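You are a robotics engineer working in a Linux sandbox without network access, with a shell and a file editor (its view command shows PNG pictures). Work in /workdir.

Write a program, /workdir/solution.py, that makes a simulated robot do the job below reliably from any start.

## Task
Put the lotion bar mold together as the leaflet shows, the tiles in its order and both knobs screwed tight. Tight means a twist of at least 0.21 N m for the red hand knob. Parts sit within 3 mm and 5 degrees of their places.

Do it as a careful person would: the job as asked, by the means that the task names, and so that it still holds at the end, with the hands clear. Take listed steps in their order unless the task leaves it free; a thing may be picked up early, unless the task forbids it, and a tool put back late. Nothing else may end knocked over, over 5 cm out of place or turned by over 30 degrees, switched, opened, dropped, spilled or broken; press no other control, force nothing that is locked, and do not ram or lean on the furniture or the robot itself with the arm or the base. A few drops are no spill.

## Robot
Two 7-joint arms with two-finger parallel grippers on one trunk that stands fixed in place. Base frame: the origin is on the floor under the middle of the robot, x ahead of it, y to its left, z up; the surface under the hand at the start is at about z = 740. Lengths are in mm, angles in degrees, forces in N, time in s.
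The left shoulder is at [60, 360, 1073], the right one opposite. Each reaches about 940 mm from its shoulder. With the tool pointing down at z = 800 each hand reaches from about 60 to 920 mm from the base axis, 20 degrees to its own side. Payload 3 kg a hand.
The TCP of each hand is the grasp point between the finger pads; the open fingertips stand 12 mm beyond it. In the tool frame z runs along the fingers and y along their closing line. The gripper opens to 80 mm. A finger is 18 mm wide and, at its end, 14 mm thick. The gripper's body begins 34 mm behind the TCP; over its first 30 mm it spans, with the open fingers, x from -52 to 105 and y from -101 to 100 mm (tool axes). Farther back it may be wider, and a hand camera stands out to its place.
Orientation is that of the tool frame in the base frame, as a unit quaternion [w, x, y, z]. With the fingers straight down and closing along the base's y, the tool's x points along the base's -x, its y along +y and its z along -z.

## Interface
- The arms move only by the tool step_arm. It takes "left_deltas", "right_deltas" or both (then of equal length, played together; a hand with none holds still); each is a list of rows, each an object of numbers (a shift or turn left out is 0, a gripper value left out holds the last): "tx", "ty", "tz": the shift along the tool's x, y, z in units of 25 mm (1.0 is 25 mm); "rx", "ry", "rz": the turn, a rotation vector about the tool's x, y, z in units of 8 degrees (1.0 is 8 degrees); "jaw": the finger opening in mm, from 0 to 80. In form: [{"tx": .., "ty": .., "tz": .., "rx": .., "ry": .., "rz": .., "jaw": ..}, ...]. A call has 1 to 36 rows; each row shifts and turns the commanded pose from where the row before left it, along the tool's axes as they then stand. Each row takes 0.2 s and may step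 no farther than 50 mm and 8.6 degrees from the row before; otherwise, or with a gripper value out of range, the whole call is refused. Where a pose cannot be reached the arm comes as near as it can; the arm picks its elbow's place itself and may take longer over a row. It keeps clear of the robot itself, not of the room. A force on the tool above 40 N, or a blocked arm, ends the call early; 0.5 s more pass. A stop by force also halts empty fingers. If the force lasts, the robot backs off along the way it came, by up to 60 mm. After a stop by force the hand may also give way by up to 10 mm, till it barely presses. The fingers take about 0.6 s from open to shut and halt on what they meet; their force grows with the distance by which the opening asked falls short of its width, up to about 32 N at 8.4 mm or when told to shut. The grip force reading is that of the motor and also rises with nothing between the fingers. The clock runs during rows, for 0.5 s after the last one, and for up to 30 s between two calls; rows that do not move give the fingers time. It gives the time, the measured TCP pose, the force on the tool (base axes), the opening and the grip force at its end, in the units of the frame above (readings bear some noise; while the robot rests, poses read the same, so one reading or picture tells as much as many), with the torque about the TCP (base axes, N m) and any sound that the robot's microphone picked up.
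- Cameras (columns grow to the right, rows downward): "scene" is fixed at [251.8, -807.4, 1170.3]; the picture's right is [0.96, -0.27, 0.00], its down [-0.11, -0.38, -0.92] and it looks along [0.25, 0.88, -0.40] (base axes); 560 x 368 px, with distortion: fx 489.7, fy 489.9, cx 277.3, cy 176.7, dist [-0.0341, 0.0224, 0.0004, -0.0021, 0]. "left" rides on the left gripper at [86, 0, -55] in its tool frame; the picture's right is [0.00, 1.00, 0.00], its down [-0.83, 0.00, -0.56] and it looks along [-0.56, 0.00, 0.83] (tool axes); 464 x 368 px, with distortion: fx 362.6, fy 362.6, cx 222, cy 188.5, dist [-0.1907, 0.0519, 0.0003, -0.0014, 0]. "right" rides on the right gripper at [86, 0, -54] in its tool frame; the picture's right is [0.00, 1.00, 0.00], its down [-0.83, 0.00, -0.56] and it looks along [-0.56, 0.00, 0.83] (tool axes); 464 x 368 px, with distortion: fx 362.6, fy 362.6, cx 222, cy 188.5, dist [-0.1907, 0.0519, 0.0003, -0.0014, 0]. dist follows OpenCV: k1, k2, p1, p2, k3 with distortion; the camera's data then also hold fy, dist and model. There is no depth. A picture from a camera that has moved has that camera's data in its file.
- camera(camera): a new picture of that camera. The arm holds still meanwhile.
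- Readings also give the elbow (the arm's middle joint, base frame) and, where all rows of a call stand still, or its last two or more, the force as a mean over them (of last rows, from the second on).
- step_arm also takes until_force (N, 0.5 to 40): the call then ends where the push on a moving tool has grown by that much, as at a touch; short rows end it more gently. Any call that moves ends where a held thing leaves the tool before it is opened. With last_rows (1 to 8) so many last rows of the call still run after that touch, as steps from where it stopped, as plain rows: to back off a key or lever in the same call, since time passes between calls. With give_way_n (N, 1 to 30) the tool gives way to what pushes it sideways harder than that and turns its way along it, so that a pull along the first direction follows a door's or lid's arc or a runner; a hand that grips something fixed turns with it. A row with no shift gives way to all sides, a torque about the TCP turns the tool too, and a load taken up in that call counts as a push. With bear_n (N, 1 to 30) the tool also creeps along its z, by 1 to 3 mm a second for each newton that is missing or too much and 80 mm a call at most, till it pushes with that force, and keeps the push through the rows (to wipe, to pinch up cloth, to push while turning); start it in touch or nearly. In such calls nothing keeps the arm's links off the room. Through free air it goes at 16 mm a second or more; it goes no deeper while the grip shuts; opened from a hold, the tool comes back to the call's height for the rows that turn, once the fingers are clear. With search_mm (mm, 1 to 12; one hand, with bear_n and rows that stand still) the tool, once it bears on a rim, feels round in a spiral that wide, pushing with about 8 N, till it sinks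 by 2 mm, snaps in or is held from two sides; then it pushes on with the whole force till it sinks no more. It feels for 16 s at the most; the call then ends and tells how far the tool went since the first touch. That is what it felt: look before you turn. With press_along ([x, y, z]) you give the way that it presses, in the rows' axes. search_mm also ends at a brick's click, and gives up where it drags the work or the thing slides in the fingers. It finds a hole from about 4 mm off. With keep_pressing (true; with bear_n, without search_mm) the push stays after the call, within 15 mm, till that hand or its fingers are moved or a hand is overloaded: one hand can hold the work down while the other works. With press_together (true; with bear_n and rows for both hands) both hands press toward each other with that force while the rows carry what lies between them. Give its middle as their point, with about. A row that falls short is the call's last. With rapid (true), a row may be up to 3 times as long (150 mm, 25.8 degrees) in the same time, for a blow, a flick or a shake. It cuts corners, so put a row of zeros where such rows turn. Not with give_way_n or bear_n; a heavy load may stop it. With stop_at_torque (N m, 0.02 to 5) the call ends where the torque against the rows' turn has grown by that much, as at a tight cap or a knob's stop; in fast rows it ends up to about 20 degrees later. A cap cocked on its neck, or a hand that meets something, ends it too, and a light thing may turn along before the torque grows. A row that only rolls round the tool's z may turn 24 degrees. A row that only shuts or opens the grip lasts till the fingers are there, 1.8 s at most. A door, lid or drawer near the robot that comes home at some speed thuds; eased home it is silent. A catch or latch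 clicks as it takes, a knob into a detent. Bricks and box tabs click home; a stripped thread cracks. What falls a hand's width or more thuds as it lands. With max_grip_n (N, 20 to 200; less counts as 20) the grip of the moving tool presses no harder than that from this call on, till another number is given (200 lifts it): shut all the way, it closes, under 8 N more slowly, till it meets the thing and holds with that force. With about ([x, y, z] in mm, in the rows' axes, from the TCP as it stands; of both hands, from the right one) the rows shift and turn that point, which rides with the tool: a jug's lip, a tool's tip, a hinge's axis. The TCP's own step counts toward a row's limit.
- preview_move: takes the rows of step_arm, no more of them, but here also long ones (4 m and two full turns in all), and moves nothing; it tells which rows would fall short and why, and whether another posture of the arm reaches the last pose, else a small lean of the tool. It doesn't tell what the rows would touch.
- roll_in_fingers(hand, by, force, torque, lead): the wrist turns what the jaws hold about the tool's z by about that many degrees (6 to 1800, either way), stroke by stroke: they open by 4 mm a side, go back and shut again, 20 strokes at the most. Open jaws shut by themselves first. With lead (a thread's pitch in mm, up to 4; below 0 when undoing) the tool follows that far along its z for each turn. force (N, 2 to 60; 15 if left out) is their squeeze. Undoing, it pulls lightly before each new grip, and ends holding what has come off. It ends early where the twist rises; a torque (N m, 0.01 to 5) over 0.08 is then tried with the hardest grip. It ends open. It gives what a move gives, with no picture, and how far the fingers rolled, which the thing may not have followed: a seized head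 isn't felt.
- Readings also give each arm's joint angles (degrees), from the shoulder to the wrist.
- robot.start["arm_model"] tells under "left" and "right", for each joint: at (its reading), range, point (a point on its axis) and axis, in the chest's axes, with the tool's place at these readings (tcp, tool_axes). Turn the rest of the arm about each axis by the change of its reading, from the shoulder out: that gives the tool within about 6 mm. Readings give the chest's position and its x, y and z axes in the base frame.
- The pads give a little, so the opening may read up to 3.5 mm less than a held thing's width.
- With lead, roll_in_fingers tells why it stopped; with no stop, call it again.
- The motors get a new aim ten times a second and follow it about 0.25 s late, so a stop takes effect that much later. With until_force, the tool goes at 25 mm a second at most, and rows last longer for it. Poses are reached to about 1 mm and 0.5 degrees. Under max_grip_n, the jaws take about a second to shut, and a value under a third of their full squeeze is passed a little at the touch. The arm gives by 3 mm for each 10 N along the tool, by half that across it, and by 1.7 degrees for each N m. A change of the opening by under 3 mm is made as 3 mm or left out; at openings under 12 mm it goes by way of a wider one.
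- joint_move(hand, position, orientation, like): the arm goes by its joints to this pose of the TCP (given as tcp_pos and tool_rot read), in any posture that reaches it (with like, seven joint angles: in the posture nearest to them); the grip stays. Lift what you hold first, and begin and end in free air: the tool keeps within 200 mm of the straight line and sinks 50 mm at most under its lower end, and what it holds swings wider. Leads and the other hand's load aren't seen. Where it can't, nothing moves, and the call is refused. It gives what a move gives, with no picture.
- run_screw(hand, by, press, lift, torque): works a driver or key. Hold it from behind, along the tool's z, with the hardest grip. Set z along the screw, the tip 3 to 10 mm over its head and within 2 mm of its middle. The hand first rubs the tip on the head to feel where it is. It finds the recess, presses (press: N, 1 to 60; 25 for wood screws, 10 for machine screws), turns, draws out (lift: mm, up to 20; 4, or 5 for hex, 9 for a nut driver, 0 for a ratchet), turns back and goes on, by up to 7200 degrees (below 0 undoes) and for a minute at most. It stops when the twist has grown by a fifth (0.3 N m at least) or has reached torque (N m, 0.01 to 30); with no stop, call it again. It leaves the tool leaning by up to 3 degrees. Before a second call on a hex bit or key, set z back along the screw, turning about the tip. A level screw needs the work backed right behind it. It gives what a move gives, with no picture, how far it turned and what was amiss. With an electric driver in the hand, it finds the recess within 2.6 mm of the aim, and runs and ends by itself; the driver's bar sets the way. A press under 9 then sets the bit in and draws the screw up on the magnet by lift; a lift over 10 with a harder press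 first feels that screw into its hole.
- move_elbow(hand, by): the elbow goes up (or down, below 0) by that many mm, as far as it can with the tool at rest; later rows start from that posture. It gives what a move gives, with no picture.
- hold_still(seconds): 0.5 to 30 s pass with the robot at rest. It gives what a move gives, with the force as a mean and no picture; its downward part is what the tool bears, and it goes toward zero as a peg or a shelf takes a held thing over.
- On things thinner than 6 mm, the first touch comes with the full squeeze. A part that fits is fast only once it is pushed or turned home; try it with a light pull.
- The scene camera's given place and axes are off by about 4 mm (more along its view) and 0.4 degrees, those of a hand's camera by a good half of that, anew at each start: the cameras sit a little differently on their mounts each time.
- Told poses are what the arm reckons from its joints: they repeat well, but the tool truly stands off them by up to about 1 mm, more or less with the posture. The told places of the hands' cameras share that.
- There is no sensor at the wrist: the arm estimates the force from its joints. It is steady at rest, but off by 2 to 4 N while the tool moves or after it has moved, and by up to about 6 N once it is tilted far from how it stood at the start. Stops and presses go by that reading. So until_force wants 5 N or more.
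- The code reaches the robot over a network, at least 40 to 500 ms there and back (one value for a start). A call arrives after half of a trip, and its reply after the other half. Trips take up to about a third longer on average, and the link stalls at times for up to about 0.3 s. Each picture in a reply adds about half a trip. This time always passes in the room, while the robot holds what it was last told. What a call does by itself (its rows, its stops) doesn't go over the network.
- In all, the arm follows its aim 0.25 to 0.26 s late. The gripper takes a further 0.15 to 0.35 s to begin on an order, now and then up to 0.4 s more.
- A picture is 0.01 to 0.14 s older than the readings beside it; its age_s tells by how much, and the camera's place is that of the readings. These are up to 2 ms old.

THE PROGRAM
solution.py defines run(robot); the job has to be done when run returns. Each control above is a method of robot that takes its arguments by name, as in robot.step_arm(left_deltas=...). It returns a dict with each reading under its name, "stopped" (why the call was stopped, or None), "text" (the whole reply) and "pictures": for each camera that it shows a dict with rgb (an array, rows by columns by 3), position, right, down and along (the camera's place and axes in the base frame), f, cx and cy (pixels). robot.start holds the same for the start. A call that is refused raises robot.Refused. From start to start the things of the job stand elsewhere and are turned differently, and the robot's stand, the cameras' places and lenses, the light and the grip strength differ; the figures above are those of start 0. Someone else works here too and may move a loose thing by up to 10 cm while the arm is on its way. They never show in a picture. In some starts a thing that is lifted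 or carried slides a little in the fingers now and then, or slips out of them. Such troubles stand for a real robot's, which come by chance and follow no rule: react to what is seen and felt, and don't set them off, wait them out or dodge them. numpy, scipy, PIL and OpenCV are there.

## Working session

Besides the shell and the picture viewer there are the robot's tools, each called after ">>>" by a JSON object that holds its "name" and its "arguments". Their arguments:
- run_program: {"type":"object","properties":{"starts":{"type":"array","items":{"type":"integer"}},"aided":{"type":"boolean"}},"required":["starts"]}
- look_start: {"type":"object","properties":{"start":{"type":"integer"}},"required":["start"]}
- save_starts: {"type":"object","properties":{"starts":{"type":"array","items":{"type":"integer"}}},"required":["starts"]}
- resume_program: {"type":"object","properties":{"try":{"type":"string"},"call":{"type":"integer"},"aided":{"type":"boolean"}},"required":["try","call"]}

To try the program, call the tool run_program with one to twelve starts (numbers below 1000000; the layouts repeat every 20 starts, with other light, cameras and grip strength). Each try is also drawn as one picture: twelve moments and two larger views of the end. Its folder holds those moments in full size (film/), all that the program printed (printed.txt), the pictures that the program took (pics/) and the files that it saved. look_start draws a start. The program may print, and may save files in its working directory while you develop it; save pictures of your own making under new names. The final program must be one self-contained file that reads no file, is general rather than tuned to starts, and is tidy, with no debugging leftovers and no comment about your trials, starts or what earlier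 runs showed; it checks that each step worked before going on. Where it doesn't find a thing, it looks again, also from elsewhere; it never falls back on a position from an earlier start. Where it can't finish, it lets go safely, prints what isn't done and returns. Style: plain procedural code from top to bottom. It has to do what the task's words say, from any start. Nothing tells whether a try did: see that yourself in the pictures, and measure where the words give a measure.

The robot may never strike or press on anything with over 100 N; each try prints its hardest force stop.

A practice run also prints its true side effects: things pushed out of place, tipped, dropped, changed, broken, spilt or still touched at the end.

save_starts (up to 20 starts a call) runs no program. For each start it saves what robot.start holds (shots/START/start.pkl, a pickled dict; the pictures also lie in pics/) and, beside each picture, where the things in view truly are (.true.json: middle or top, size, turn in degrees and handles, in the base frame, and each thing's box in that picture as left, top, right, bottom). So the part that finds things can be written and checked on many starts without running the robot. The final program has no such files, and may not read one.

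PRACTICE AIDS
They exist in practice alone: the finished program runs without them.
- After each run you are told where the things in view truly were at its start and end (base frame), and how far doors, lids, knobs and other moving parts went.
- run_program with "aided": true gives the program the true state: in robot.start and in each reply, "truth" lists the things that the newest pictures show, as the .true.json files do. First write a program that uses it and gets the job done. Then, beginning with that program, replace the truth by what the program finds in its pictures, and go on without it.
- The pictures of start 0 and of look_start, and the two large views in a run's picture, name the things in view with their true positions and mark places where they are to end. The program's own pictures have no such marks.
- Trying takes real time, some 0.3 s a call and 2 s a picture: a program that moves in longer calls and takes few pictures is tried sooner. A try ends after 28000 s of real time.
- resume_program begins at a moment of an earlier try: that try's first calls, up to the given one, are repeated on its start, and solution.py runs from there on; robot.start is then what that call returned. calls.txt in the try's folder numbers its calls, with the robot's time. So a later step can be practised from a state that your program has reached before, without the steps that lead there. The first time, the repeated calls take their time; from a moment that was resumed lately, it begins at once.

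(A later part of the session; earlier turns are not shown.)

```bash
cd /workdir && cat src/h_measure.py
```

```text
# ---------------------------------------------------------------- surveying and measuring

STOCK = {("frame", "dark"): 1, ("wall", "pale"): 2, ("end", "teal"): 2, ("divider", "pale"): 4, ("knob", "red"): 2,
         **{("tile", colour): 1 for colour in TILE_COLOURS}}
LOOKOUTS = {"left": ((430, 290, 1110, 28), (530, 420, 1110, 28), (530, 160, 1110, 28), (560, 130, 1060, 5), (560, 380, 1060, 5)),
            "right": ((430, -110, 1110, 28), (530, -240, 1110, 28), (530, 20, 1110, 28), (560, 50, 1060, 5), (560, -200, 1060, 5))}
# how far over its seat a part begins to engage
ENTRY = {"tile": 5, "wall": 6, "end": 38, "divider": 38, "frame": 21, "knob": 13}
# while the mold's fit is poorer than the first figure, a search of that handicap and width follows
MOLD_SEARCHES = ((1, 0, None), (1, 0, (1, 1, 3, 0, 0, 0.4)), (0.75, 0.06, (5, 5, 2, 0, 0, 1)),
                 (0.55, 0.07, (12, 12, 0, 0, 0, 5)), (0.52, 0.1, (28, 28, 0, 0, 0, 10)))


def new_thing(kind, pose, colour=None):
    return {"kind": kind, "pose": pose, "colour": colour, "seat": None, "inspected": False, "trouble": {"left": 0.0, "right": 0.5}}


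def seated(job):
    return [thing for thing in job["things"] if thing["seat"] is not None]


def loose(job, kind, colour):
    return [thing for thing in job["things"] if (thing["kind"], thing["colour"]) == (kind, colour) and thing["seat"] is None]


def missing(job, kind, colour):
    """How many parts of a kind are nowhere to be seen."""
    return STOCK[kind, colour] - sum((thing["kind"], thing["colour"]) == (kind, colour) for thing in job["things"])


def mold_shape(job, but=None):
    return joined([(SHAPES[thing["kind"]], thing["seat"]) for thing in seated(job) if thing is not but])


def standing(pose):
    return flat_pose(*pose[:2, 3], BOARD_TOP, heading(pose))


def move_mold(job, pose):
    """Notes where the mold stands, flat on the board."""
    for thing in seated(job):
        thing["pose"] = standing(pose) @ thing["seat"]


def overview(job):
    """Pictures of the whole table from both hands; each round takes them from other places."""
    views, angle = [], 2.4 * job["rounds"]
    aside = shift(50 * np.sin(angle), 50 * np.cos(angle) - 50, 0)
    for arm in job["arms"]:
        own = []
        for x, y, z, tilt in LOOKOUTS[arm["hand"]]:
            travel(job, arm, aside @ tool_pose(x, y, z, 25 * np.sin(angle), tilt), jaw=OPEN)
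            own.append(look(arm))
        if arm["mount"] is MOUNT:
            arm["mount"], arm["gain"] = camera_mount(own), white_balance(own)
        views += [make_view(view["picture"], view["opening"], arm["mount"], arm["gain"]) for view in own]
    job["rounds"] += 1
    return views


def stripe_in_front(views, pose):
    """The base's pose, turned so that its red stripe lies at its -y."""
    def redness(turned):
        points = apply(turned, [(x, -46, BASE_TOP) for x in range(-90, 91, 5)])
        return sum((sample(colour_map(view, "red"), project(view, points)[None])[0] * in_sight(view, points, ())).sum()
                   for view in views)
    return max((pose, pose @ turn(z=180)), key=redness)


def find_scene(job, views):
    """Finds the leaflet and the board. Tells whether both were found."""
    leaflet, order = read_leaflet(views)
    board = find_board(views)
    if leaflet is not None and board is not None:
        job["order"], job["board"] = order, new_thing("board", board)
        job["things"] = [new_thing("leaflet", leaflet), job["board"]]
    return job["board"] is not None


def find_mold(job, views):
    """Finds the base with what sits on it, wherever it stands."""
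    others = obstacles([thing for thing in job["things"] if thing["kind"] == "leaflet"])
    if any(thing["kind"] == "frame" for thing in seated(job)):
        places = rectangles(overhead(views, "dark", BOARD_TOP + MOLD_TOP + FRAME_THICK, others), (296, 78), WINDOW, 4)
    else:
        wood = overhead(views, "wood", BOARD_TOP + BASE_TOP, others)
        places = rectangles(wood, (300, 100), WINDOW if len(seated(job)) > 3 else (0, 0), 4)
    form, found = mold_shape(job) if job["base"] else SHAPES["base"], []
    for score, x, y, yaw in places:
        guess = stripe_in_front(views, flat_pose(x, y, BOARD_TOP, yaw))
        pose, share = fit(views, form, guess, others, search=(6, 6, 6, 0, 0, 0), freedom=(5, 5, 5, 0.3, 0.3, 3))
        if share > 0.4:
            found.append((score * share, stripe_in_front(views, standing(pose))))
    if found and job["base"] is None:
        job["base"] = dict(new_thing("base", np.eye(4)), seat=np.eye(4))
        job["things"].append(job["base"])
    if found:
        move_mold(job, max(found, key=lambda pair: pair[0])[1])


def find_loose(job, views):
    """Forgets the loose parts and finds them anew."""
    job["things"] = [thing for thing in job["things"] if thing["colour"] is None or thing["seat"] is not None]
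    for kind, colour in STOCK:
        count = missing(job, kind, colour)
        others = obstacles([thing for thing in job["things"] if thing["kind"] in ("leaflet", "base", "wall")
                            or thing["seat"] is not None])
        poses = find_parts(views, kind, colour, count, others) if count else []
        for pose in poses:
            if kind not in LIES and abs(pose[2, 3] - BOARD_TOP - RESTS[kind][0]) < 6:
                pose = shift(z=RESTS[kind][0]) @ standing(pose)
            stands = [length(difference(pose, thing["pose"])[:3]) for thing in job["things"] if thing["kind"] == kind + " stand"]
            if kind not in LIES and len(seated(job)) == 1 and len(stands) < count and min(stands, default=99) > 25:
                job["things"].append(new_thing(kind + " stand", pose))
                stands.append(0)
            job["things"].append(dict(new_thing(kind, pose, colour), inspected=min(stands, default=99) < 4))


def find_fallen(job, views, kind, colour):
    """Looks closely at the places where a larger part may lie or lean. Tells whether it was at one of them."""
    for pose in fallen_poses(views, job["things"], kind, colour):
        part = new_thing(kind, pose, colour)
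        job["things"].append(part)
        if inspect(job, part):
            return True
        job["things"].pop()
    return False


def viewpoints(job, arm, target, distance):
    """Two tool poses from which the camera sees the target from different sides."""
    others, points, poses = obstacles(job["things"]), hand_points(OPEN)[::3], []
    for yaw, tilt in itertools.product(range(0, 360, 15), (0, 15)):
        tool = tool_pose(0, 0, 0, yaw, tilt)
        camera = tool @ MOUNT
        tool[:3, 3] = target - distance * camera[:3, 2] - camera[:3, 3]
        eye = {"camera": tool @ MOUNT}
        blocked = any(hidden(eye, target[None] + (0, 0, 12), form, pose, 0)[0] and length(pose[:3, 3] - target) > 25
                      for form, pose in others)
        if room(apply(tool, points), others) > 20:
            poses.append((effort(arm["hand"], tool) + tilt / 15 + 3 * blocked, yaw, tool))
    pairs = [(a[0] + b[0], a[2], b[2]) for a, b in itertools.combinations(poses, 2) if abs(wrapped(a[1] - b[1])) >= 75]
    return min(pairs, key=lambda pair: pair[0], default=(np.inf,))


def look_around(job, target, distance):
    """Pictures of the target from two sides, by the empty hand that gets there best."""
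    ways = [(viewpoints(job, arm, target, distance), arm) for arm in job["arms"] if arm["load"] is None]
    (cost, *poses), arm = min(ways, key=lambda pair: pair[0][0] + (pair[1]["pose"][2, 3] > HIGH + 40))
    views = []
    for pose in sorted(poses, key=lambda pose: length(difference(pose, arm["pose"])[3:])) if cost < np.inf else ():
        travel(job, arm, pose, jaw=OPEN)
        views.append(look(arm))
    return views


def mold_in_view(job, views, but=None, slack=0.01):
    """The base's pose as these pictures show it, or None. Its edges repeat, so a near fit goes before a far one."""
    form, others = mold_shape(job, but), obstacles(job["things"], *(thing for thing in seated(job) if thing is not but))
    pose, score, freedom = None, 0.0, (4, 4, 1, 0.2, 0.2, 2)
    for enough, handicap, search in MOLD_SEARCHES:
        if views and score < enough:
            found, share = fit(views, form, job["base"]["pose"], others, search, freedom, slack=slack)
            if handicap > 0.06:
                found, share = fit(views, form, found, others, (5, 5, 0, 0, 0, 2), freedom, slack=slack)
            pose, score = max((pose, score), (found, share - handicap), key=lambda result: result[1])
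    if score < 0.36:
        return None
    move_mold(job, pose)
    return pose


def measure_mold(job):
    """Measures the base and what sits on it from close by. Tells whether it was there."""
    return mold_in_view(job, look_around(job, apply(job["base"]["pose"], (0, 0, BASE_TOP)), 260), slack=SLACK) is not None


def survey(job):
    """Looks over the whole table, and finds the mold and the loose parts anew. Tells whether the mold was found."""
    views = overview(job)
    if job["board"] is None and not find_scene(job, views):
        return False
    find_mold(job, views)
    if job["base"] is None:
        return False
    there = measure_mold(job)
    find_loose(job, views)
    for kind, colour in STOCK:
        while kind not in LIES and missing(job, kind, colour) and find_fallen(job, views, kind, colour):
            pass
    return there


def blob(view, colour, point, reach):
    """The patch of a colour that lies nearest to a point, or None if there is none within reach."""
    mask = cv2.morphologyEx(np.uint8(colour_map(view, colour) > 0), cv2.MORPH_CLOSE, np.ones((3, 3)))
    _, labels, stats, centres = cv2.connectedComponentsWithStats(cv2.morphologyEx(mask, cv2.MORPH_OPEN, np.ones((3, 3))))
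    scale = view["focal"][0] / length(point - view["camera"][:3, 3])
    distances = np.linalg.norm(centres - project(view, point[None]), axis=1) / scale
    distances[(stats[:, cv2.CC_STAT_AREA] < 150 * scale ** 2) | (np.arange(len(stats)) == 0)] = np.inf
    return labels == distances.argmin() if distances.min() < reach else None


def overlap(views, masks, kind, pose):
    """How well the part's outline at this pose covers the patches: the shared area over the joint area."""
    shares = []
    for view, mask in zip(views, masks):
        corners = cv2.convexHull(np.int32(16 * project(view, apply(pose, SHAPES[kind]["points"]))))
        drawn = cv2.fillConvexPoly(np.zeros(mask.shape, np.uint8), corners, 1, shift=4) > 0
        shares.append(np.count_nonzero(drawn & mask) / np.count_nonzero(drawn | mask))
    return np.mean(shares)


def hole_shows(views, pose):
    """Above 0 where a knob's dark hole shows as it should at this pose, below 0 where it is missing."""
    votes = []
    for view in views:
        sight = apply(inverse(pose), view["camera"][:3, 3])
        hole, ring = (sample(view["smooth"][..., 0], project(view, apply(pose, circle(0, 0, 0, radius, 16)[0][:, :3]))[None]).mean()
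                      for radius in (2.2, 6.7))
        votes.append(np.clip(5 * (0.85 - hole / ring), -1, 1) * (sight[2] < -0.4 * length(sight)))
    return np.mean(votes)


def lying_pose(views, kind, colour, near, others):
    """The pose of a tile or knob near a point, whichever way up it lies, or None."""
    masks = [blob(view, colour, near, 45) for view in views]
    if any(mask is None for mask in masks):
        return None
    matrix, pull = 0.001 * np.eye(3), 0.001 * near
    for view, mask in zip(views, masks):
        eye = view["camera"][:3, 3]
        ray = on_level(view, np.argwhere(mask).mean(0)[::-1], TABLE)[0] - eye
        across = np.eye(3) - np.outer(ray, ray) / (ray @ ray)
        matrix, pull = matrix + across, pull + across @ eye
    middle = np.linalg.solve(matrix, pull)
    results = []
    for rest in LIES[kind]:
        guesses = [shift(*middle) @ turn(z=yaw) @ rest @ inverse(shift(*MIDDLE[kind])) for yaw in range(0, 360, 10)]
        guess = max(guesses, key=lambda pose: overlap(views, masks, kind, pose))
        pose, share = fit(views, SHAPES[kind], guess, others, (2, 2, 2, 0, 0, 6), (4, 4, 4, 10, 10, 10), slack=SLACK)
        hole = hole_shows(views, pose) if kind == "knob" else 0
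        results.append((share + 2 * overlap(views, masks, kind, pose) + 0.3 * hole, pose))
    score, pose = max(results, key=lambda result: result[0])
    if lean(pose) < (4 if kind == "tile" else 9):
        pose = flat_pose(*pose[:3, 3], heading(pose))
    return pose if score > 1.9 else None


def resting_pose(views, things, kind, colour, guess):
    """The pose of a larger part near guess, whichever way it stands, lies or leans, or None."""
    pose, share = best_fits(views, kind, colour, [guess], obstacles(things), (4, 4, 4, 4, 0, 0))[0]
    if share < 0.75 or lean(pose) > 4:
        pose, share = fallen_pose(views, things, kind, colour, guess)
    if kind == "frame" and lean(pose) > 90:
        pose = rolled(kind, pose, 180)
    if lean(pose) < 3:
        pose = flat_pose(*pose[:3, 3], heading(pose))
    return pose if share > 0.55 else None


def inspect(job, part):
    """Looks closely at how a part lies. Tells whether it was there."""
    kind, rest = part["kind"], [thing for thing in job["things"] if thing is not part]
    near = apply(part["pose"], MIDDLE[kind])
    views = look_around(job, near, 260 if kind in ("wall", "frame") else 200)
    if not views:
        return False
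    if kind in LIES:
        pose = lying_pose(views, kind, part["colour"], near, obstacles(rest))
    else:
        pose = resting_pose(views, rest, kind, part["colour"], part["pose"])
    if pose is not None:
        part["pose"], part["inspected"] = pose, True
    return pose is not None


def remeasure(job, views, part, reach):
    """Corrects a resting part's pose, as far as it is free to lie otherwise. Tells whether it was there."""
    others, tilt = obstacles(job["things"], part), 2 if lean(part["pose"]) > 2 else 0.15
    rise = 3.5 if tilt > 1 or part["kind"] in LIES else 0.8
    level = turn(*rotation_vector(inverse(part["pose"]))) @ turn(z=heading(part["pose"]))
    pose, share = fit(views, SHAPES[part["kind"]], part["pose"], others, search=(reach, reach, rise, 0, 0, reach / 2),
                      freedom=(reach, reach, rise, tilt, tilt, reach), pivot=level, slack=SLACK)
    there = (share > (0.3 if part["kind"] == "knob" else 0.5)
             and colour_share(views, part["kind"], part["colour"], pose, others) > 0.6)
    if there:
        part["pose"] = pose
    return there


def measure_load(arm, views):
    """Corrects the held part's pose in the hand: as gripped, slid, or slid and turned. Tells whether it is there."""
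    part, pads, results = arm["load"], inverse(arm["held"]) @ shift(z=5), []
    in_hand = [dict(view, tool=np.eye(4), camera=arm["mount"]) for view in views]
    down = -views[-1]["tool"][2, :3] * (1, 0, 1)
    for handicap, slid, search, (x, z, pitch) in ((0, 0, None, (0.6, 0.6, 0.4)), (0.1, 0, (0, 0, 8, 0, 0, 0), (0.6, 6, 0.4)),
                                                  (0.15, 14, (0, 0, 7, 0, 0, 0), (1, 6, 1)),
                                                  (0.18, 4, (2, 0, 12, 0, 12, 0), (1.5, 6, 8))):
        pose, share = fit(in_hand, SHAPES[part["kind"]], shift(*slid * down) @ arm["held"], (), search,
                          (x, 0.25, z, 0.15, pitch, 0.15), pads)
        results.append((share * colour_share(in_hand, part["kind"], part["colour"], pose, ()) - handicap, pose))
    score, pose = max(results, key=lambda result: result[0])
    if score > 0.2:
        part["pose"], arm["held"] = views[-1]["tool"] @ pose, pose
    return score > 0.2


def misfit(job, views, part, seat):
    """The pose of a part that is in or over its seat, in the seat's frame, or None."""
    part["pose"] = job["base"]["pose"] @ seat
    mold = mold_in_view(job, views, part)
    if mold is None:
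        return None
    form, others, half = SHAPES[part["kind"]], obstacles(job["things"], part), ENTRY[part["kind"]] / 2
    if part["kind"] == "knob":
        freedom = (2, 2, 3, 2, 2, 8)
        pose, _ = max((fit(views, form, mold @ seat @ flat_pose(0, 0, 5, yaw), others, (3, 3, 6, 0, 0, 0), freedom)
                       for yaw in range(-24, 25, 12)), key=lambda result: result[1])
        part["pose"], share = fit(views, form, pose, others, (0.5, 0.5, 0.5, 0, 0, 8), freedom)
    else:
        freedom = (2, 2, 3, 2, 2, 2)
        home, share = fit(views, form, mold @ seat, others, None, freedom)
        part["pose"], share = max((home, share + 0.05), fit(views, form, mold @ seat @ shift(z=half), others,
                                                            (3, 3, half + 2, 0, 4, 0), freedom), key=lambda result: result[1])
    return inverse(mold @ seat) @ part["pose"] if share > 0.45 else None
```

```bash
cd /workdir && cat src/i_job.py; cat dev_log.py x_drop.py
```

```text
# ---------------------------------------------------------------- the job

PRESS_AT = {"tile": [(0, 0, TILE_THICK)], "wall": [(x, 0, WALL_HEIGHT) for x in (-80, 80)],
            "end": [(x, 0, PLATE_HEIGHT) for x in (-16, 16)], "divider": [(x, 0, PLATE_HEIGHT) for x in (-16, 16)],
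            "frame": [(x, 0, FRAME_THICK) for x in (-110, 110)]}
# a part that stays less than this over its seat is well started in it
STARTED = {"tile": 4, "wall": 4.5, "end": 16, "divider": 16, "frame": 10, "knob": 10}
KNOB_SEATS = [shift(u, 0, MOLD_TOP + FRAME_THICK) for u in (STUD_AT, -STUD_AT)]
THREAD = 1.25


def let_go(arm, width, back=35):
    """Opens the fingers a little and draws them back off the part."""
    move(arm, jaw=min(max(width + RELEASE_GAP, arm["opening"]), OPEN), rest=2)
    arm["load"] = None
    move(arm, arm["aim"] @ shift(z=-back), pace=12)


def holding(arm, width):
    return width - min(4, width / 2) < arm["opening"] < width + 5


def pick(job, plan):
    """Grips and lifts the part. Tells how it went: "held", "again" or "lost"."""
    arm, part, grip, width = plan["arm"], plan["part"], plan["grip"], plan["width"]
    planned = part["pose"]
    if not travel(job, arm, raised(shift(z=70) @ planned @ grip, HOVER), jaw=OPEN):
        part["trouble"][arm["hand"]] += 10
        return "again"
    views = [look(arm)]
    if not remeasure(job, views, part, 5):
        return "lost"
    if length(difference(part["pose"], planned)) > 8:
        return "again"
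    closing = (part["pose"] @ grip)[:3, 1]
    above = shift(*(22 * ((0, 0, 1) - closing[2] * closing)))
    move(arm, jaw=min(width + PICK_GAP, OPEN), rest=0)
    move(arm, above @ part["pose"] @ grip, pace=15, rest=2)
    if not remeasure(job, views + [look(arm)], part, 1.5):
        return "lost"
    move(arm, part["pose"] @ grip, pace=5, until_force=10)
    if length(difference(arm["pose"], part["pose"] @ grip)[:3]) > 3:
        part["trouble"][arm["hand"]] += 2
        move(arm, above @ arm["aim"], pace=10)
        return "lost"
    miss = inverse(part["pose"] @ grip) @ arm["pose"]
    arm["load"], arm["held"] = part, inverse(grip @ shift(miss[0, 3], 0, miss[2, 3]) @ turn(y=rotation_vector(miss)[1]))
    stand = vacant_stand(job, part)
    if stand and length(difference(stand["pose"], part["pose"])[:3]) < 6:
        stand["pose"] = flat_pose(*part["pose"][:3, 3], heading(part["pose"]))
    move(arm, jaw=0, rest=2)
    if not holding(arm, width):
        let_go(arm, max(width, arm["opening"]))
        return "lost"
    for giver in job["arms"]:
        if giver is not arm and giver["load"]:
            let_go(giver, giver["opening"] + 6, back=80)
    move(arm, shift(z=25) @ arm["aim"], pace=8)
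    return "held"


def set_down(job, arm, width, attitude=np.eye(4)):
    """Sets the load down: in a stand if it is held so that it can go there, else on a free spot of the board."""
    part = arm["load"]
    stand = vacant_stand(job, part) if lean(arm["held"]) > 140 and width < 20 else None
    if stand:
        goal = min((stand["pose"] @ turn(z=flip) @ inverse(arm["held"]) for flip in (0, 180)),
                   key=lambda tool: effort(arm["hand"], tool))
    else:
        goal = free_spot(job, arm, attitude)
    level = stand["pose"][2, 3] if stand else BOARD_TOP
    travel(job, arm, shift(z=20) @ goal)
    if holding(arm, width):
        measure_load(arm, [look(arm)])
        move(arm, shift(z=level - 1 - bottom(part["kind"], goal @ arm["held"])) @ goal, pace=4, until_force=7)
    part["pose"] = arm["pose"] @ arm["held"]
    let_go(arm, width + 6)


def line_up(job, arm, seat, width):
    """Brings the load over its seat. Gives the tool's pose with the load seated, or None."""
    entry, goal = ENTRY[arm["load"]["kind"]], job["base"]["pose"] @ seat @ inverse(arm["held"])
    if not travel(job, arm, shift(z=entry + 35) @ goal):
        return None
    views = [look(arm)]
    for _ in range(3):
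        move(arm, shift(z=entry + 11) @ goal, pace=6, until_force=15)
        views.append(look(arm))
        mold = mold_in_view(job, views[-2:], slack=SLACK) if holding(arm, width) and measure_load(arm, views[-2:]) else None
        if mold is None:
            return None
        goal = mold @ seat @ inverse(arm["held"])
        error = difference(goal, views[-1]["tool"])
        if length(error[:2]) < 2.5 and length(error[3:]) < 2:
            break
    return goal


def bear_down(arm, **options):
    rows = {arm["hand"] + "_deltas": [{} for _ in range(8)]}
    take_reading(arm, arm["robot"].step_arm(**rows, bear_n=10, press_along=(-arm["pose"][2, :3]).tolist(), **options))
    arm["aim"] = arm["pose"]


def push_home(arm, goal, width):
    """Lowers the load into its seat; if it sticks, presses, and then feels round. Gives how far short it stays."""
    kind = arm["load"]["kind"]
    move(arm, shift(z=ENTRY[kind] + 3) @ goal, pace=5)
    move(arm, shift(z=-2) @ goal, pace=3, until_force=8, rest=0)
    for limit, options in ((1.5, {}), (3, {"search_mm": 3})):
        if arm["pose"][2, 3] - goal[2, 3] > limit + 8 * (kind == "knob") and holding(arm, width):
            bear_down(arm, **options)
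    return arm["pose"][2, 3] - goal[2, 3]


def sits(part, seat, off):
    """Tells whether a part is in its seat, and notes it; a knob need only be on its stud."""
    if off is None or lean(off) > 3.5:
        return False
    if part["kind"] == "knob":
        there, place = length(off[:2, 3]) < 3 and off[2, 3] < 9, flat_pose(0, 0, off[2, 3], heading(off))
    else:
        errors = apply(off, PRESS_AT[part["kind"]]) - PRESS_AT[part["kind"]]
        there = length(errors.mean(0)[:2]) < 2.4 and -4 < errors[:, 2].max() < 2 and abs(heading(off)) < 3.5
        place = shift(*off[:2, 3])
    if there:
        part["seat"] = seat @ place
    return there


def press(job, arm, tool, depth, force, way=None):
    """Sets the shut fingers on what lies at tool or up to depth under it; with a way, they drag it along."""
    if travel(job, arm, raised(shift(z=20) @ tool, HOVER), jaw=0):
        move(arm, shift(z=8) @ tool, pace=10)
        move(arm, shift(z=-depth) @ tool, pace=3, until_force=force, rest=0)
        if way is not None:
            move(arm, shift(z=-2.5) @ arm["pose"], pace=2)
            move(arm, shift(*way) @ arm["aim"], pace=4, until_force=15)
        move(arm, shift(z=30) @ arm["pose"], pace=12)


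def see_home(job, part, seat):
    """Looks at a part from two sides, and presses it down if it sticks. Tells "seated", "again" or "lost"."""
    middle = apply(job["base"]["pose"] @ seat, np.mean(PRESS_AT.get(part["kind"], [MIDDLE["knob"]]), axis=0))
    for presses_left in (2, 1, 0):
        off = misfit(job, look_around(job, middle, 260 if part["kind"] in ("wall", "frame") else 200), part, seat)
        if off is None:
            return "lost"
        if sits(part, seat, off):
            return "seated"
        if length(off[:2, 3]) > 3 or off[2, 3] > STARTED[part["kind"]] or part["kind"] == "knob" or not presses_left:
            return "again"
        _, arm, tool = pressing(job, part, max(apply(part["pose"], PRESS_AT[part["kind"]]), key=lambda point: point[2]))
        press(job, arm, tool, ENTRY[part["kind"]] + 5, 20)


def insert(job, plan):
    """Puts the load into its seat. Tells "seated", "again" or "lost"."""
    arm, part, seat, width = plan["arm"], plan["part"], plan["seat"], plan["width"]
    for _ in range(3):
        goal = line_up(job, arm, seat, width) if holding(arm, width) else None
        if not holding(arm, width):
            part["pose"], arm["load"] = arm["pose"] @ arm["held"], None
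            return "lost"
        if goal is None:
            break
        if push_home(arm, goal, width) < STARTED[part["kind"]]:
            let_go(arm, width)
            return see_home(job, part, seat)
        move(arm, shift(z=ENTRY[part["kind"]] + 11) @ goal, pace=6)
    part["trouble"][arm["hand"]] += 2
    set_down(job, arm, width)
    measure_mold(job)
    return "lost"


def hand_over(job, plan):
    """Holds a plate upright in the air, and has the other hand take and insert it. Tells how it went, as insert does."""
    giver, part, then = plan["arm"], plan["part"], plan["then"]
    swing(giver, plan["shown"])
    for _ in range(3):
        if not holding(giver, plan["width"]) or length(difference(giver["pose"], plan["shown"])) > 10:
            break
        part["pose"] = giver["pose"] @ giver["held"]
        swing(then["arm"], shift(z=120) @ part["pose"] @ then["grip"])
        if pick(job, then) == "held":
            return insert(job, then)
    park(job, then["arm"])
    swing(giver, tool_pose(*HAND_OVER))
    set_down(job, giver, plan["width"])
    return "lost"


def cheapest(plans):
    return min(filter(None, plans), key=lambda plan: plan["cost"], default=None)


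def choose(job, parts, seat):
    """The best plan for one of the parts: straight to the seat, else by way of a free spot or of the other hand."""
    best, fallen = None, [part for part in parts if part["kind"] in PLATES and lean(part["pose"]) > 8]
    for part in sorted(parts, key=lambda part: length(difference(part["pose"], job["base"]["pose"] @ seat)[:2])):
        best = seat_plan(job, part, seat, best["cost"] - 1 if best else 25) or best
    if best is None or best["cost"] > 9:
        other = cheapest(regrip_plan(job, part) for part in parts if part["kind"] in LIES)
        best = other if other and (best is None or other["cost"] + 6 < best["cost"]) else best
    return best or cheapest([hand_over_plan(job, part, seat) for part in fallen] + [clearing_plan(job, part) for part in fallen])


def on_mold(job, part):
    """Tells whether a part lies on or over the base."""
    points = apply(inverse(job["base"]["pose"]) @ part["pose"], SHAPES[part["kind"]]["inner"])
    return ((np.abs(points[:, :2]) < (150, 45)).all(1) & (points[:, 2] > BASE_TOP)).any()


def search_for(job, part):
    """Looks for a tile or knob where it was last; failing that, and for any other part, all over the table."""
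    kind, colour = part["kind"], part["colour"]
    if kind in LIES:
        part["pose"] = shift(z=BOARD_TOP - bottom(kind, part["pose"])) @ part["pose"]
    if kind not in LIES or not inspect(job, part):
        survey(job)
        if missing(job, kind, colour):
            survey(job)
        for other in loose(job, kind, colour):
            other["inspected"] &= length(difference(other["pose"], part["pose"])[:2]) > 25


def found_in_seat(job, kind, colour, seat):
    """Looks for a missing part in its seat. Tells whether it is seated there."""
    part = new_thing(kind, job["base"]["pose"] @ seat, colour)
    job["things"].append(part)
    outcome = see_home(job, part, seat)
    if outcome == "lost":
        job["things"].pop()
    return outcome == "seated"


def carry(job, plan):
    """Takes the load where the plan says. Tells "seated", "again" or "lost"."""
    if "then" in plan:
        return hand_over(job, plan)
    if plan["seat"] is not None:
        return insert(job, plan)
    set_down(job, plan["arm"], plan["width"], plan["attitude"])
    return "lost"


def mount(job, kind, colour, seat):
    """Gets a part of this kind into the seat, first of all one that lies on the mold. Tells whether it did."""
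    misses = 0
    for attempt in range(15):
        if attempt and missing(job, kind, colour) and found_in_seat(job, kind, colour, seat):
            return True
        parts = [part for part in loose(job, kind, colour) if part["inspected"] or inspect(job, part)]
        parts = [part for part in parts if on_mold(job, part) and attempt < 8] or parts
        plan = choose(job, parts, seat)
        if parts and kind not in LIES and (plan is None or misses > 2):
            plan, misses = drag_plan(job, parts[attempt % len(parts)], seat) or plan, 0
        if plan is None:
            survey(job)
            continue
        if "way" in plan:
            press(job, plan["arm"], plan["tool"], 12, 8, plan["way"])
            outcome = "lost"
        else:
            outcome = pick(job, plan)
            misses = 0 if outcome == "held" else misses + 1
        if outcome == "held":
            outcome = carry(job, plan)
        if outcome == "seated":
            return True
        if outcome != "again":
            search_for(job, plan["part"])
    return False


def knob_on(job, seat):
    knobs = [thing for thing in seated(job) if thing["kind"] == "knob"]
    return next((knob for knob in knobs if length(difference(knob["seat"], seat)[:2]) < 10), None)


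def knob_stays(job, arm, knob, seat):
    """Measures a knob on its stud anew; if it has come off, looks for it."""
    if sits(knob, seat, misfit(job, [look(arm)], knob, seat)) or see_home(job, knob, seat) == "seated":
        return True
    knob["seat"] = None
    search_for(job, knob)
    return False


def turn_knob(job, knob, seat):
    """Screws a knob on by some turns with the hardest grip. Tells whether it is down and turns no further."""
    tools = [tool_pose(*apply(knob["pose"], (0, 0, 16)), yaw) for yaw in range(0, 360, 15)]
    arm, tool = min(itertools.product(job["arms"], tools), key=lambda pair: effort(pair[0]["hand"], pair[1]))
    travel(job, arm, shift(z=35) @ tool, jaw=48)
    if not knob_stays(job, arm, knob, seat):
        return False
    before = inverse(seat) @ knob["seat"]
    tool[:3, 3] = apply(knob["pose"], (0, 0, 16))
    if not (travel(job, arm, shift(z=35) @ tool, jaw=48) and move(arm, tool, pace=6, until_force=10)):
        move(arm, shift(z=35) @ tool, pace=12)
        return False
    angle = 210.0 + 60 * int(np.clip((before[2, 3] - 2) * 6 / THREAD, 0, 11))
    reply = arm["robot"].roll_in_fingers(hand=arm["hand"], by=angle, lead=THREAD, force=60, torque=0.6)
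    take_reading(arm, reply)
    arm["aim"] = arm["pose"]
    let_go(arm, 32)
    if not knob_stays(job, arm, knob, seat):
        return False
    after = inverse(seat) @ knob["seat"]
    tried = abs(wrapped(reply["fingers rolled"], 60)) > 20 or "twist" in (reply["stopped"] or "")
    return tried and after[2, 3] < 3 and abs(wrapped(heading(before) - heading(after), 60)) < 10


def tighten(job):
    """Screws the knobs down by turns, since one alone would lever the frame up. Tells whether both are tight."""
    tight = 0
    for seat in 14 * KNOB_SEATS:
        if not (knob_on(job, seat) or mount(job, "knob", "red", seat)):
            break
        tight = tight + 1 if turn_knob(job, knob_on(job, seat), seat) else 0
        if tight == 2:
            break
    return tight == 2


def steps(job):
    """The leaflet's steps: a name, the part's kind and colour, and its seat. Plates go to the farthest seat first."""
    stands = [thing["pose"] for thing in job["things"] if thing["kind"] == "divider stand"]
    way = -1 if sum((inverse(job["base"]["pose"]) @ stand)[0, 3] for stand in stands) > 0 else 1
    return ([(f"{colour} tile", "tile", colour, flat_pose(PITCH * (i - 2), 0, BASE_TOP, 90)) for i, colour in enumerate(job["order"])]
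            + [("wall", "wall", "pale", shift(0, v, WALL_FOOT)) for v in (WALL_AT, -WALL_AT)]
            + [("end", "end", "teal", flat_pose(way * u, 0, BASE_TOP, 90)) for u in (END_AT, -END_AT)]
            + [("divider", "divider", "pale", flat_pose(way * PITCH * u, 0, BASE_TOP, 90)) for u in (1.5, 0.5, -0.5, -1.5)]
            + [("clamp frame", "frame", "dark", shift(z=MOLD_TOP))] + [("knob", "knob", "red", seat) for seat in KNOB_SEATS])


def prepare(job):
    """Surveys the table, again from elsewhere while something is missing. Tells whether the work can begin."""
    for _ in range(3):
        ready = survey(job)
        if ready and not any(missing(job, kind, colour) for kind, colour in STOCK):
            break
    return ready


def assemble(job):
    """Does the leaflet's steps in their order. Gives what isn't done, or None."""
    if not prepare(job):
        return "nothing is put together, as the leaflet, the board or the base wasn't found"
    todo = steps(job)
    for index, (name, kind, colour, seat) in enumerate(todo):
        if not mount(job, kind, colour, seat):
            return "still to be fitted and screwed down: " + ", ".join(step[0] for step in todo[index:])
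    if not tighten(job):
        return "the knobs aren't tight"
    return None if measure_mold(job) else "the finished mold couldn't be checked"


def run(robot):
    job = {"arms": [new_arm(robot, hand) for hand in SIDE], "things": [], "board": None, "base": None, "rounds": 0}
    try:
        undone = assemble(job)
    except robot.Refused as refusal:
        undone = f"the work was broken off, as the robot refused a call ({refusal})"
    for arm in job["arms"]:
        if arm["load"]:
            set_down(job, arm, arm["opening"])
        park(job, arm)
    print(f"Not done: {undone}." if undone else "The mold is put together and both knobs are tight.")
# ---- development hooks
import pickle as _pk, time as _time, base64 as _b64, zlib as _zl
np.set_printoptions(suppress=True, linewidth=220, precision=2)
_LOG = open("log.txt", "w")
_N = {"view": 0, "call": 0, "t": 0}
def log(*a):
    print(f"[{_N['call']} {_N['t']:.0f}s]", *a, file=_LOG, flush=True)
class _Spy:
    def __init__(self, robot): self._r = robot; self.start = robot.start; self.Refused = robot.Refused
    def __getattr__(self, name):
        f = getattr(self._r, name)
        def g(**k):
            _N["call"] += 1
            try: r = f(**k)
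            except self._r.Refused as e:
                log("EVENT REFUSED", name, str(e)[:200].replace(" ", "_")); raise
            _N["t"] = r.get("time_s", _N["t"]); _N["last"] = r
            if name == "camera":
                _N["pic"] = r["pictures"]
                if "truth" in r: _N["truth"] = r["truth"]
            else:
                rest = " / ".join(l for l in r["text"].splitlines() if not l.startswith(("left_", "right_", "chest", "time_s", "stopped", "left joints", "right joints", "stops so far")))
                st = (r["stopped"] or "")
                if name not in ("step_arm", "joint_move") or rest or (st and "by as much as was asked" not in st):
                    log("  REPLY", name, {a: b for a, b in k.items() if "deltas" not in a}, st[:300], "|", rest)
            return r
        return g
def _short(x):
    if isinstance(x, np.ndarray) and x.shape == (4, 4): return f"<{x[:3,3].round(1)} h{heading(x):.1f} l{lean(x):.1f}>"
    if isinstance(x, dict) and "hand" in x and "aim" in x: return x["hand"]
    if isinstance(x, dict) and "kind" in x: return f"{x['colour']} {x['kind']} {_short(x['pose'])}"
    if isinstance(x, dict) and "grip" in x: return f"PLAN {_short(x['part'])} {x['arm']['hand']} cost {x.get('cost', 0):.1f} grip {_short(x['grip'])} w{x['width']} tilt {None if 'attitude' not in x else round(lean(x['attitude']))} seat {_short(x.get('seat'))}"
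    if isinstance(x, dict) and "way" in x: return f"DRAG {_short(x['part'])} {x['arm']['hand']} {_short(x['tool'])} {x['way']}"
    if isinstance(x, dict): return ""
    if isinstance(x, list) and len(x) > 4: return ""
    if isinstance(x, (list, tuple)): return "[" + " ".join(_short(y) for y in x[:6] if not isinstance(y, tuple)) + "]"
    if isinstance(x, float): return f"{x:.2f}"
    return str(x)
def _wrap(name, args=True):
    f = globals()[name]
    def g(*a, **k):
        t = _time.process_time(); r = f(*a, **k)
        log(name.upper(), *([_short(x) for x in a] if args else []), "->", _short(r), f"({_time.process_time() - t:.1f}s)")
        return r
    globals()[name] = g
for _n in ("choose", "pick", "insert", "sits", "push_home", "measure_mold", "inspect", "free_spot", "line_up", "misfit", "turn_knob", "search_for", "set_down", "see_home", "press", "drag_plan", "hand_over", "found_in_seat", "find_mold", "find_fallen", "fallen_pose"):
    if _n in globals(): _wrap(_n, _n not in ("choose", "pick", "insert", "hand_over"))
_move, _look, _new_arm = move, look, new_arm
def new_arm(robot, hand): return {"robot": _Spy(robot)} if "_CASES" in globals() else _new_arm(_Spy(robot), hand)
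def move(arm, *path, **k):
    goal = path[-1] if path else arm["aim"]
    ok = _move(arm, *path, **k)
    log(" move", arm["hand"][0], goal[:3, 3].round(1), "miss", difference(arm["pose"], goal), "F", arm["force"], "w", arm["opening"], "elb", np.round(_N["last"][arm["hand"] + "_elbow"]), "q", np.round(_N["last"][arm["hand"] + "_joint angles"]).astype(int), k, "" if ok else "NOT")
    return ok
def look(arm):
    v = _look(arm)
    v["n"] = _N["view"]; _N["view"] += 1
    _pk.dump({"picture": _N["pic"][arm["hand"]], "opening": arm["opening"], "mount": arm["mount"], "hand": arm["hand"], "truth": _N.get("truth"), "gain": arm.get("gain")}, open(f"v{v['n']:03d}.pkl", "wb"))
    log(" look", v["n"])
    return v
_swing = swing
def swing(arm, goal):
    _swing(arm, goal)
    log(" swing", arm["hand"][0], raised(goal, HIGH)[:3, 3].round(1), "miss", difference(arm["pose"], raised(goal, HIGH)), "q", np.round(arm["joints"]).astype(int))
_bear_down = bear_down
def bear_down(arm, **k):
    a = arm["pose"]; _bear_down(arm, **k); log("EVENT", ("search" if k else "bear") + "(" + ",".join(f"{x:.0f}" for x in difference(arm["pose"], a)[:3]) + ")")
_measure_load = measure_load
def measure_load(arm, views):
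    a = arm["held"]; r = _measure_load(arm, views); d = difference(arm["held"], a)
    if not r or length(d[:3]) > 2 or length(d[3:]) > 2: log("EVENT", f"slid({d[0]:.0f},{d[2]:.0f},{d[4]:.0f})" if r else "load-unseen")
    return r
_fit = fit
def _kind(form): return next((a for a, b in SHAPES.items() if b is form), "mold")
def fit(views, form, guess, others, search, freedom, pivot=np.eye(4), slack=0.01):
    k = dict(search=search, freedom=freedom, pivot=pivot, slack=slack)
    r = _fit(views, form, guess, others, **k)
    if all("n" in v for v in views):
        l = inverse(guess) @ r[0]
        log("   fit", _kind(form), [v["n"] for v in views], np.r_[l[:3, 3], rotation_vector(l)], round(r[1], 2))
        _pk.dump(([v["n"] for v in views], _kind(form), guess, r, [(_kind(f), p) for f, p in others], k), _FITLOG); _FITLOG.flush()
    return r
_FITLOG = open("fits.pkl", "wb")
_find_loose = find_loose
def find_loose(job, views):
    r = _find_loose(job, views)
    log("FOUND", "; ".join(f"{t['colour']} {t['kind']} {t['pose'][:3,3].round().astype(int)}" for t in job["things"] if t["colour"] and t["seat"] is None))
    return r
_mount = mount
def mount(job, kind, colour, *a):
    state = dict(job, arms=[{k: v for k, v in arm.items() if k != "robot"} for arm in job["arms"]])
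    _pk.dump((_N["call"], state), open(f"state{_N['call']:04d}.pkl", "wb"))
    log("MOUNT", kind, colour)
    return _mount(job, kind, colour, *a)
_choose = choose
def choose(job, parts, seat):
    state = dict(job, arms=[{k: v for k, v in arm.items() if k != "robot"} for arm in job["arms"]])
    _pk.dump((_N["call"], state), open(f"state{_N['call']:04d}.pkl", "wb"))
    return _choose(job, parts, seat)
_tighten = tighten
def tighten(job):
    state = dict(job, arms=[{k: v for k, v in arm.items() if k != "robot"} for arm in job["arms"]])
    _pk.dump((_N["call"], state), open(f"state{_N['call']:04d}.pkl", "wb"))
    log("MOUNT tighten")
    return _tighten(job)
_prepare, _steps = prepare, steps
def prepare(job):
    if "_CASES" not in globals(): return _prepare(job)
    start = job["arms"][0]["robot"].start
    _, at, later, blob = min(_CASES, key=lambda case: abs(case[0] - start["time_s"]))
    _, old = _pk.loads(_zl.decompress(_b64.b64decode(blob)))
    _N["call"] = at
    for arm, new in zip(old["arms"], job["arms"]): arm["robot"] = new["robot"]
    job.update(old)
    if later:
        for arm in job["arms"]:
            take_reading(arm, start); arm["aim"], arm["load"] = arm["pose"], None
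        survey(job)
    return True
def steps(job):
    todo = _steps(job)[len(seated(job)) - 1:]
    if "_CASES" in globals() and _MOUNTS < len(todo): globals()["tighten"] = lambda job: True
    return todo[:_MOUNTS] if "_CASES" in globals() else todo
# ---- experiment: lets parts fall on their way (never in the final program)
import random as _rnd
_DROP = {"kinds": {"divider": 0.3, "end": 0.4, "wall": 0.4, "frame": 0.5, "tile": 0.0, "knob": 0.2}, "armed": None, "done": set()}
_pick0, _move0, _mount0 = pick, move, mount
def pick(job, plan):
    r = _pick0(job, plan)
    key = len(seated(job))
    if not _DROP.get("seeded"): _rnd.seed(int(job["arms"][0]["mount"][0, 3] * 1e6)); _DROP["seeded"] = True
    if r == "held" and key not in _DROP["done"] and "truth" in plan["arm"]["robot"].start:
        _DROP["done"].add(key)
        if _rnd.random() < _DROP["kinds"][plan["part"]["kind"]]: _DROP["armed"] = _rnd.uniform(10, 140) if _rnd.random() < 0.75 else _rnd.uniform(140, 310)
    return r
def move(arm, *path, **k):
    if _DROP["armed"] is None or arm["load"] is None: return _move0(arm, *path, **k)
    far, _DROP["armed"] = _DROP["armed"], None
    poses = [arm["aim"]]
    for goal in path:
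        if not np.allclose(goal, poses[-1]): poses += between(poses[-1], goal, 40.0)
    way = np.cumsum([length(difference(b, a)[:3]) for a, b in zip(poses, poses[1:])])
    n = min(int(np.searchsorted(way, far)), len(way) - 1)
    rows = rows_through(poses)[:n + 3]
    rows[max(n - 1, 0)]["jaw"] = min(80, arm["opening"] + 14)
    take_reading(arm, arm["robot"].step_arm(**{arm["hand"] + "_deltas": rows}))
    take_reading(arm, arm["robot"].step_arm(**{arm["hand"] + "_deltas": [{"jaw": 0.0}, {}]}))
    arm["aim"] = arm["pose"]
    log("EVENT", f"DROP({far:.0f})")
    return False
def mount(job, kind, colour, seat):
    ok = _mount0(job, kind, colour, seat)
    if not ok: log("EVENT", "GAVEUP")
    return ok
```

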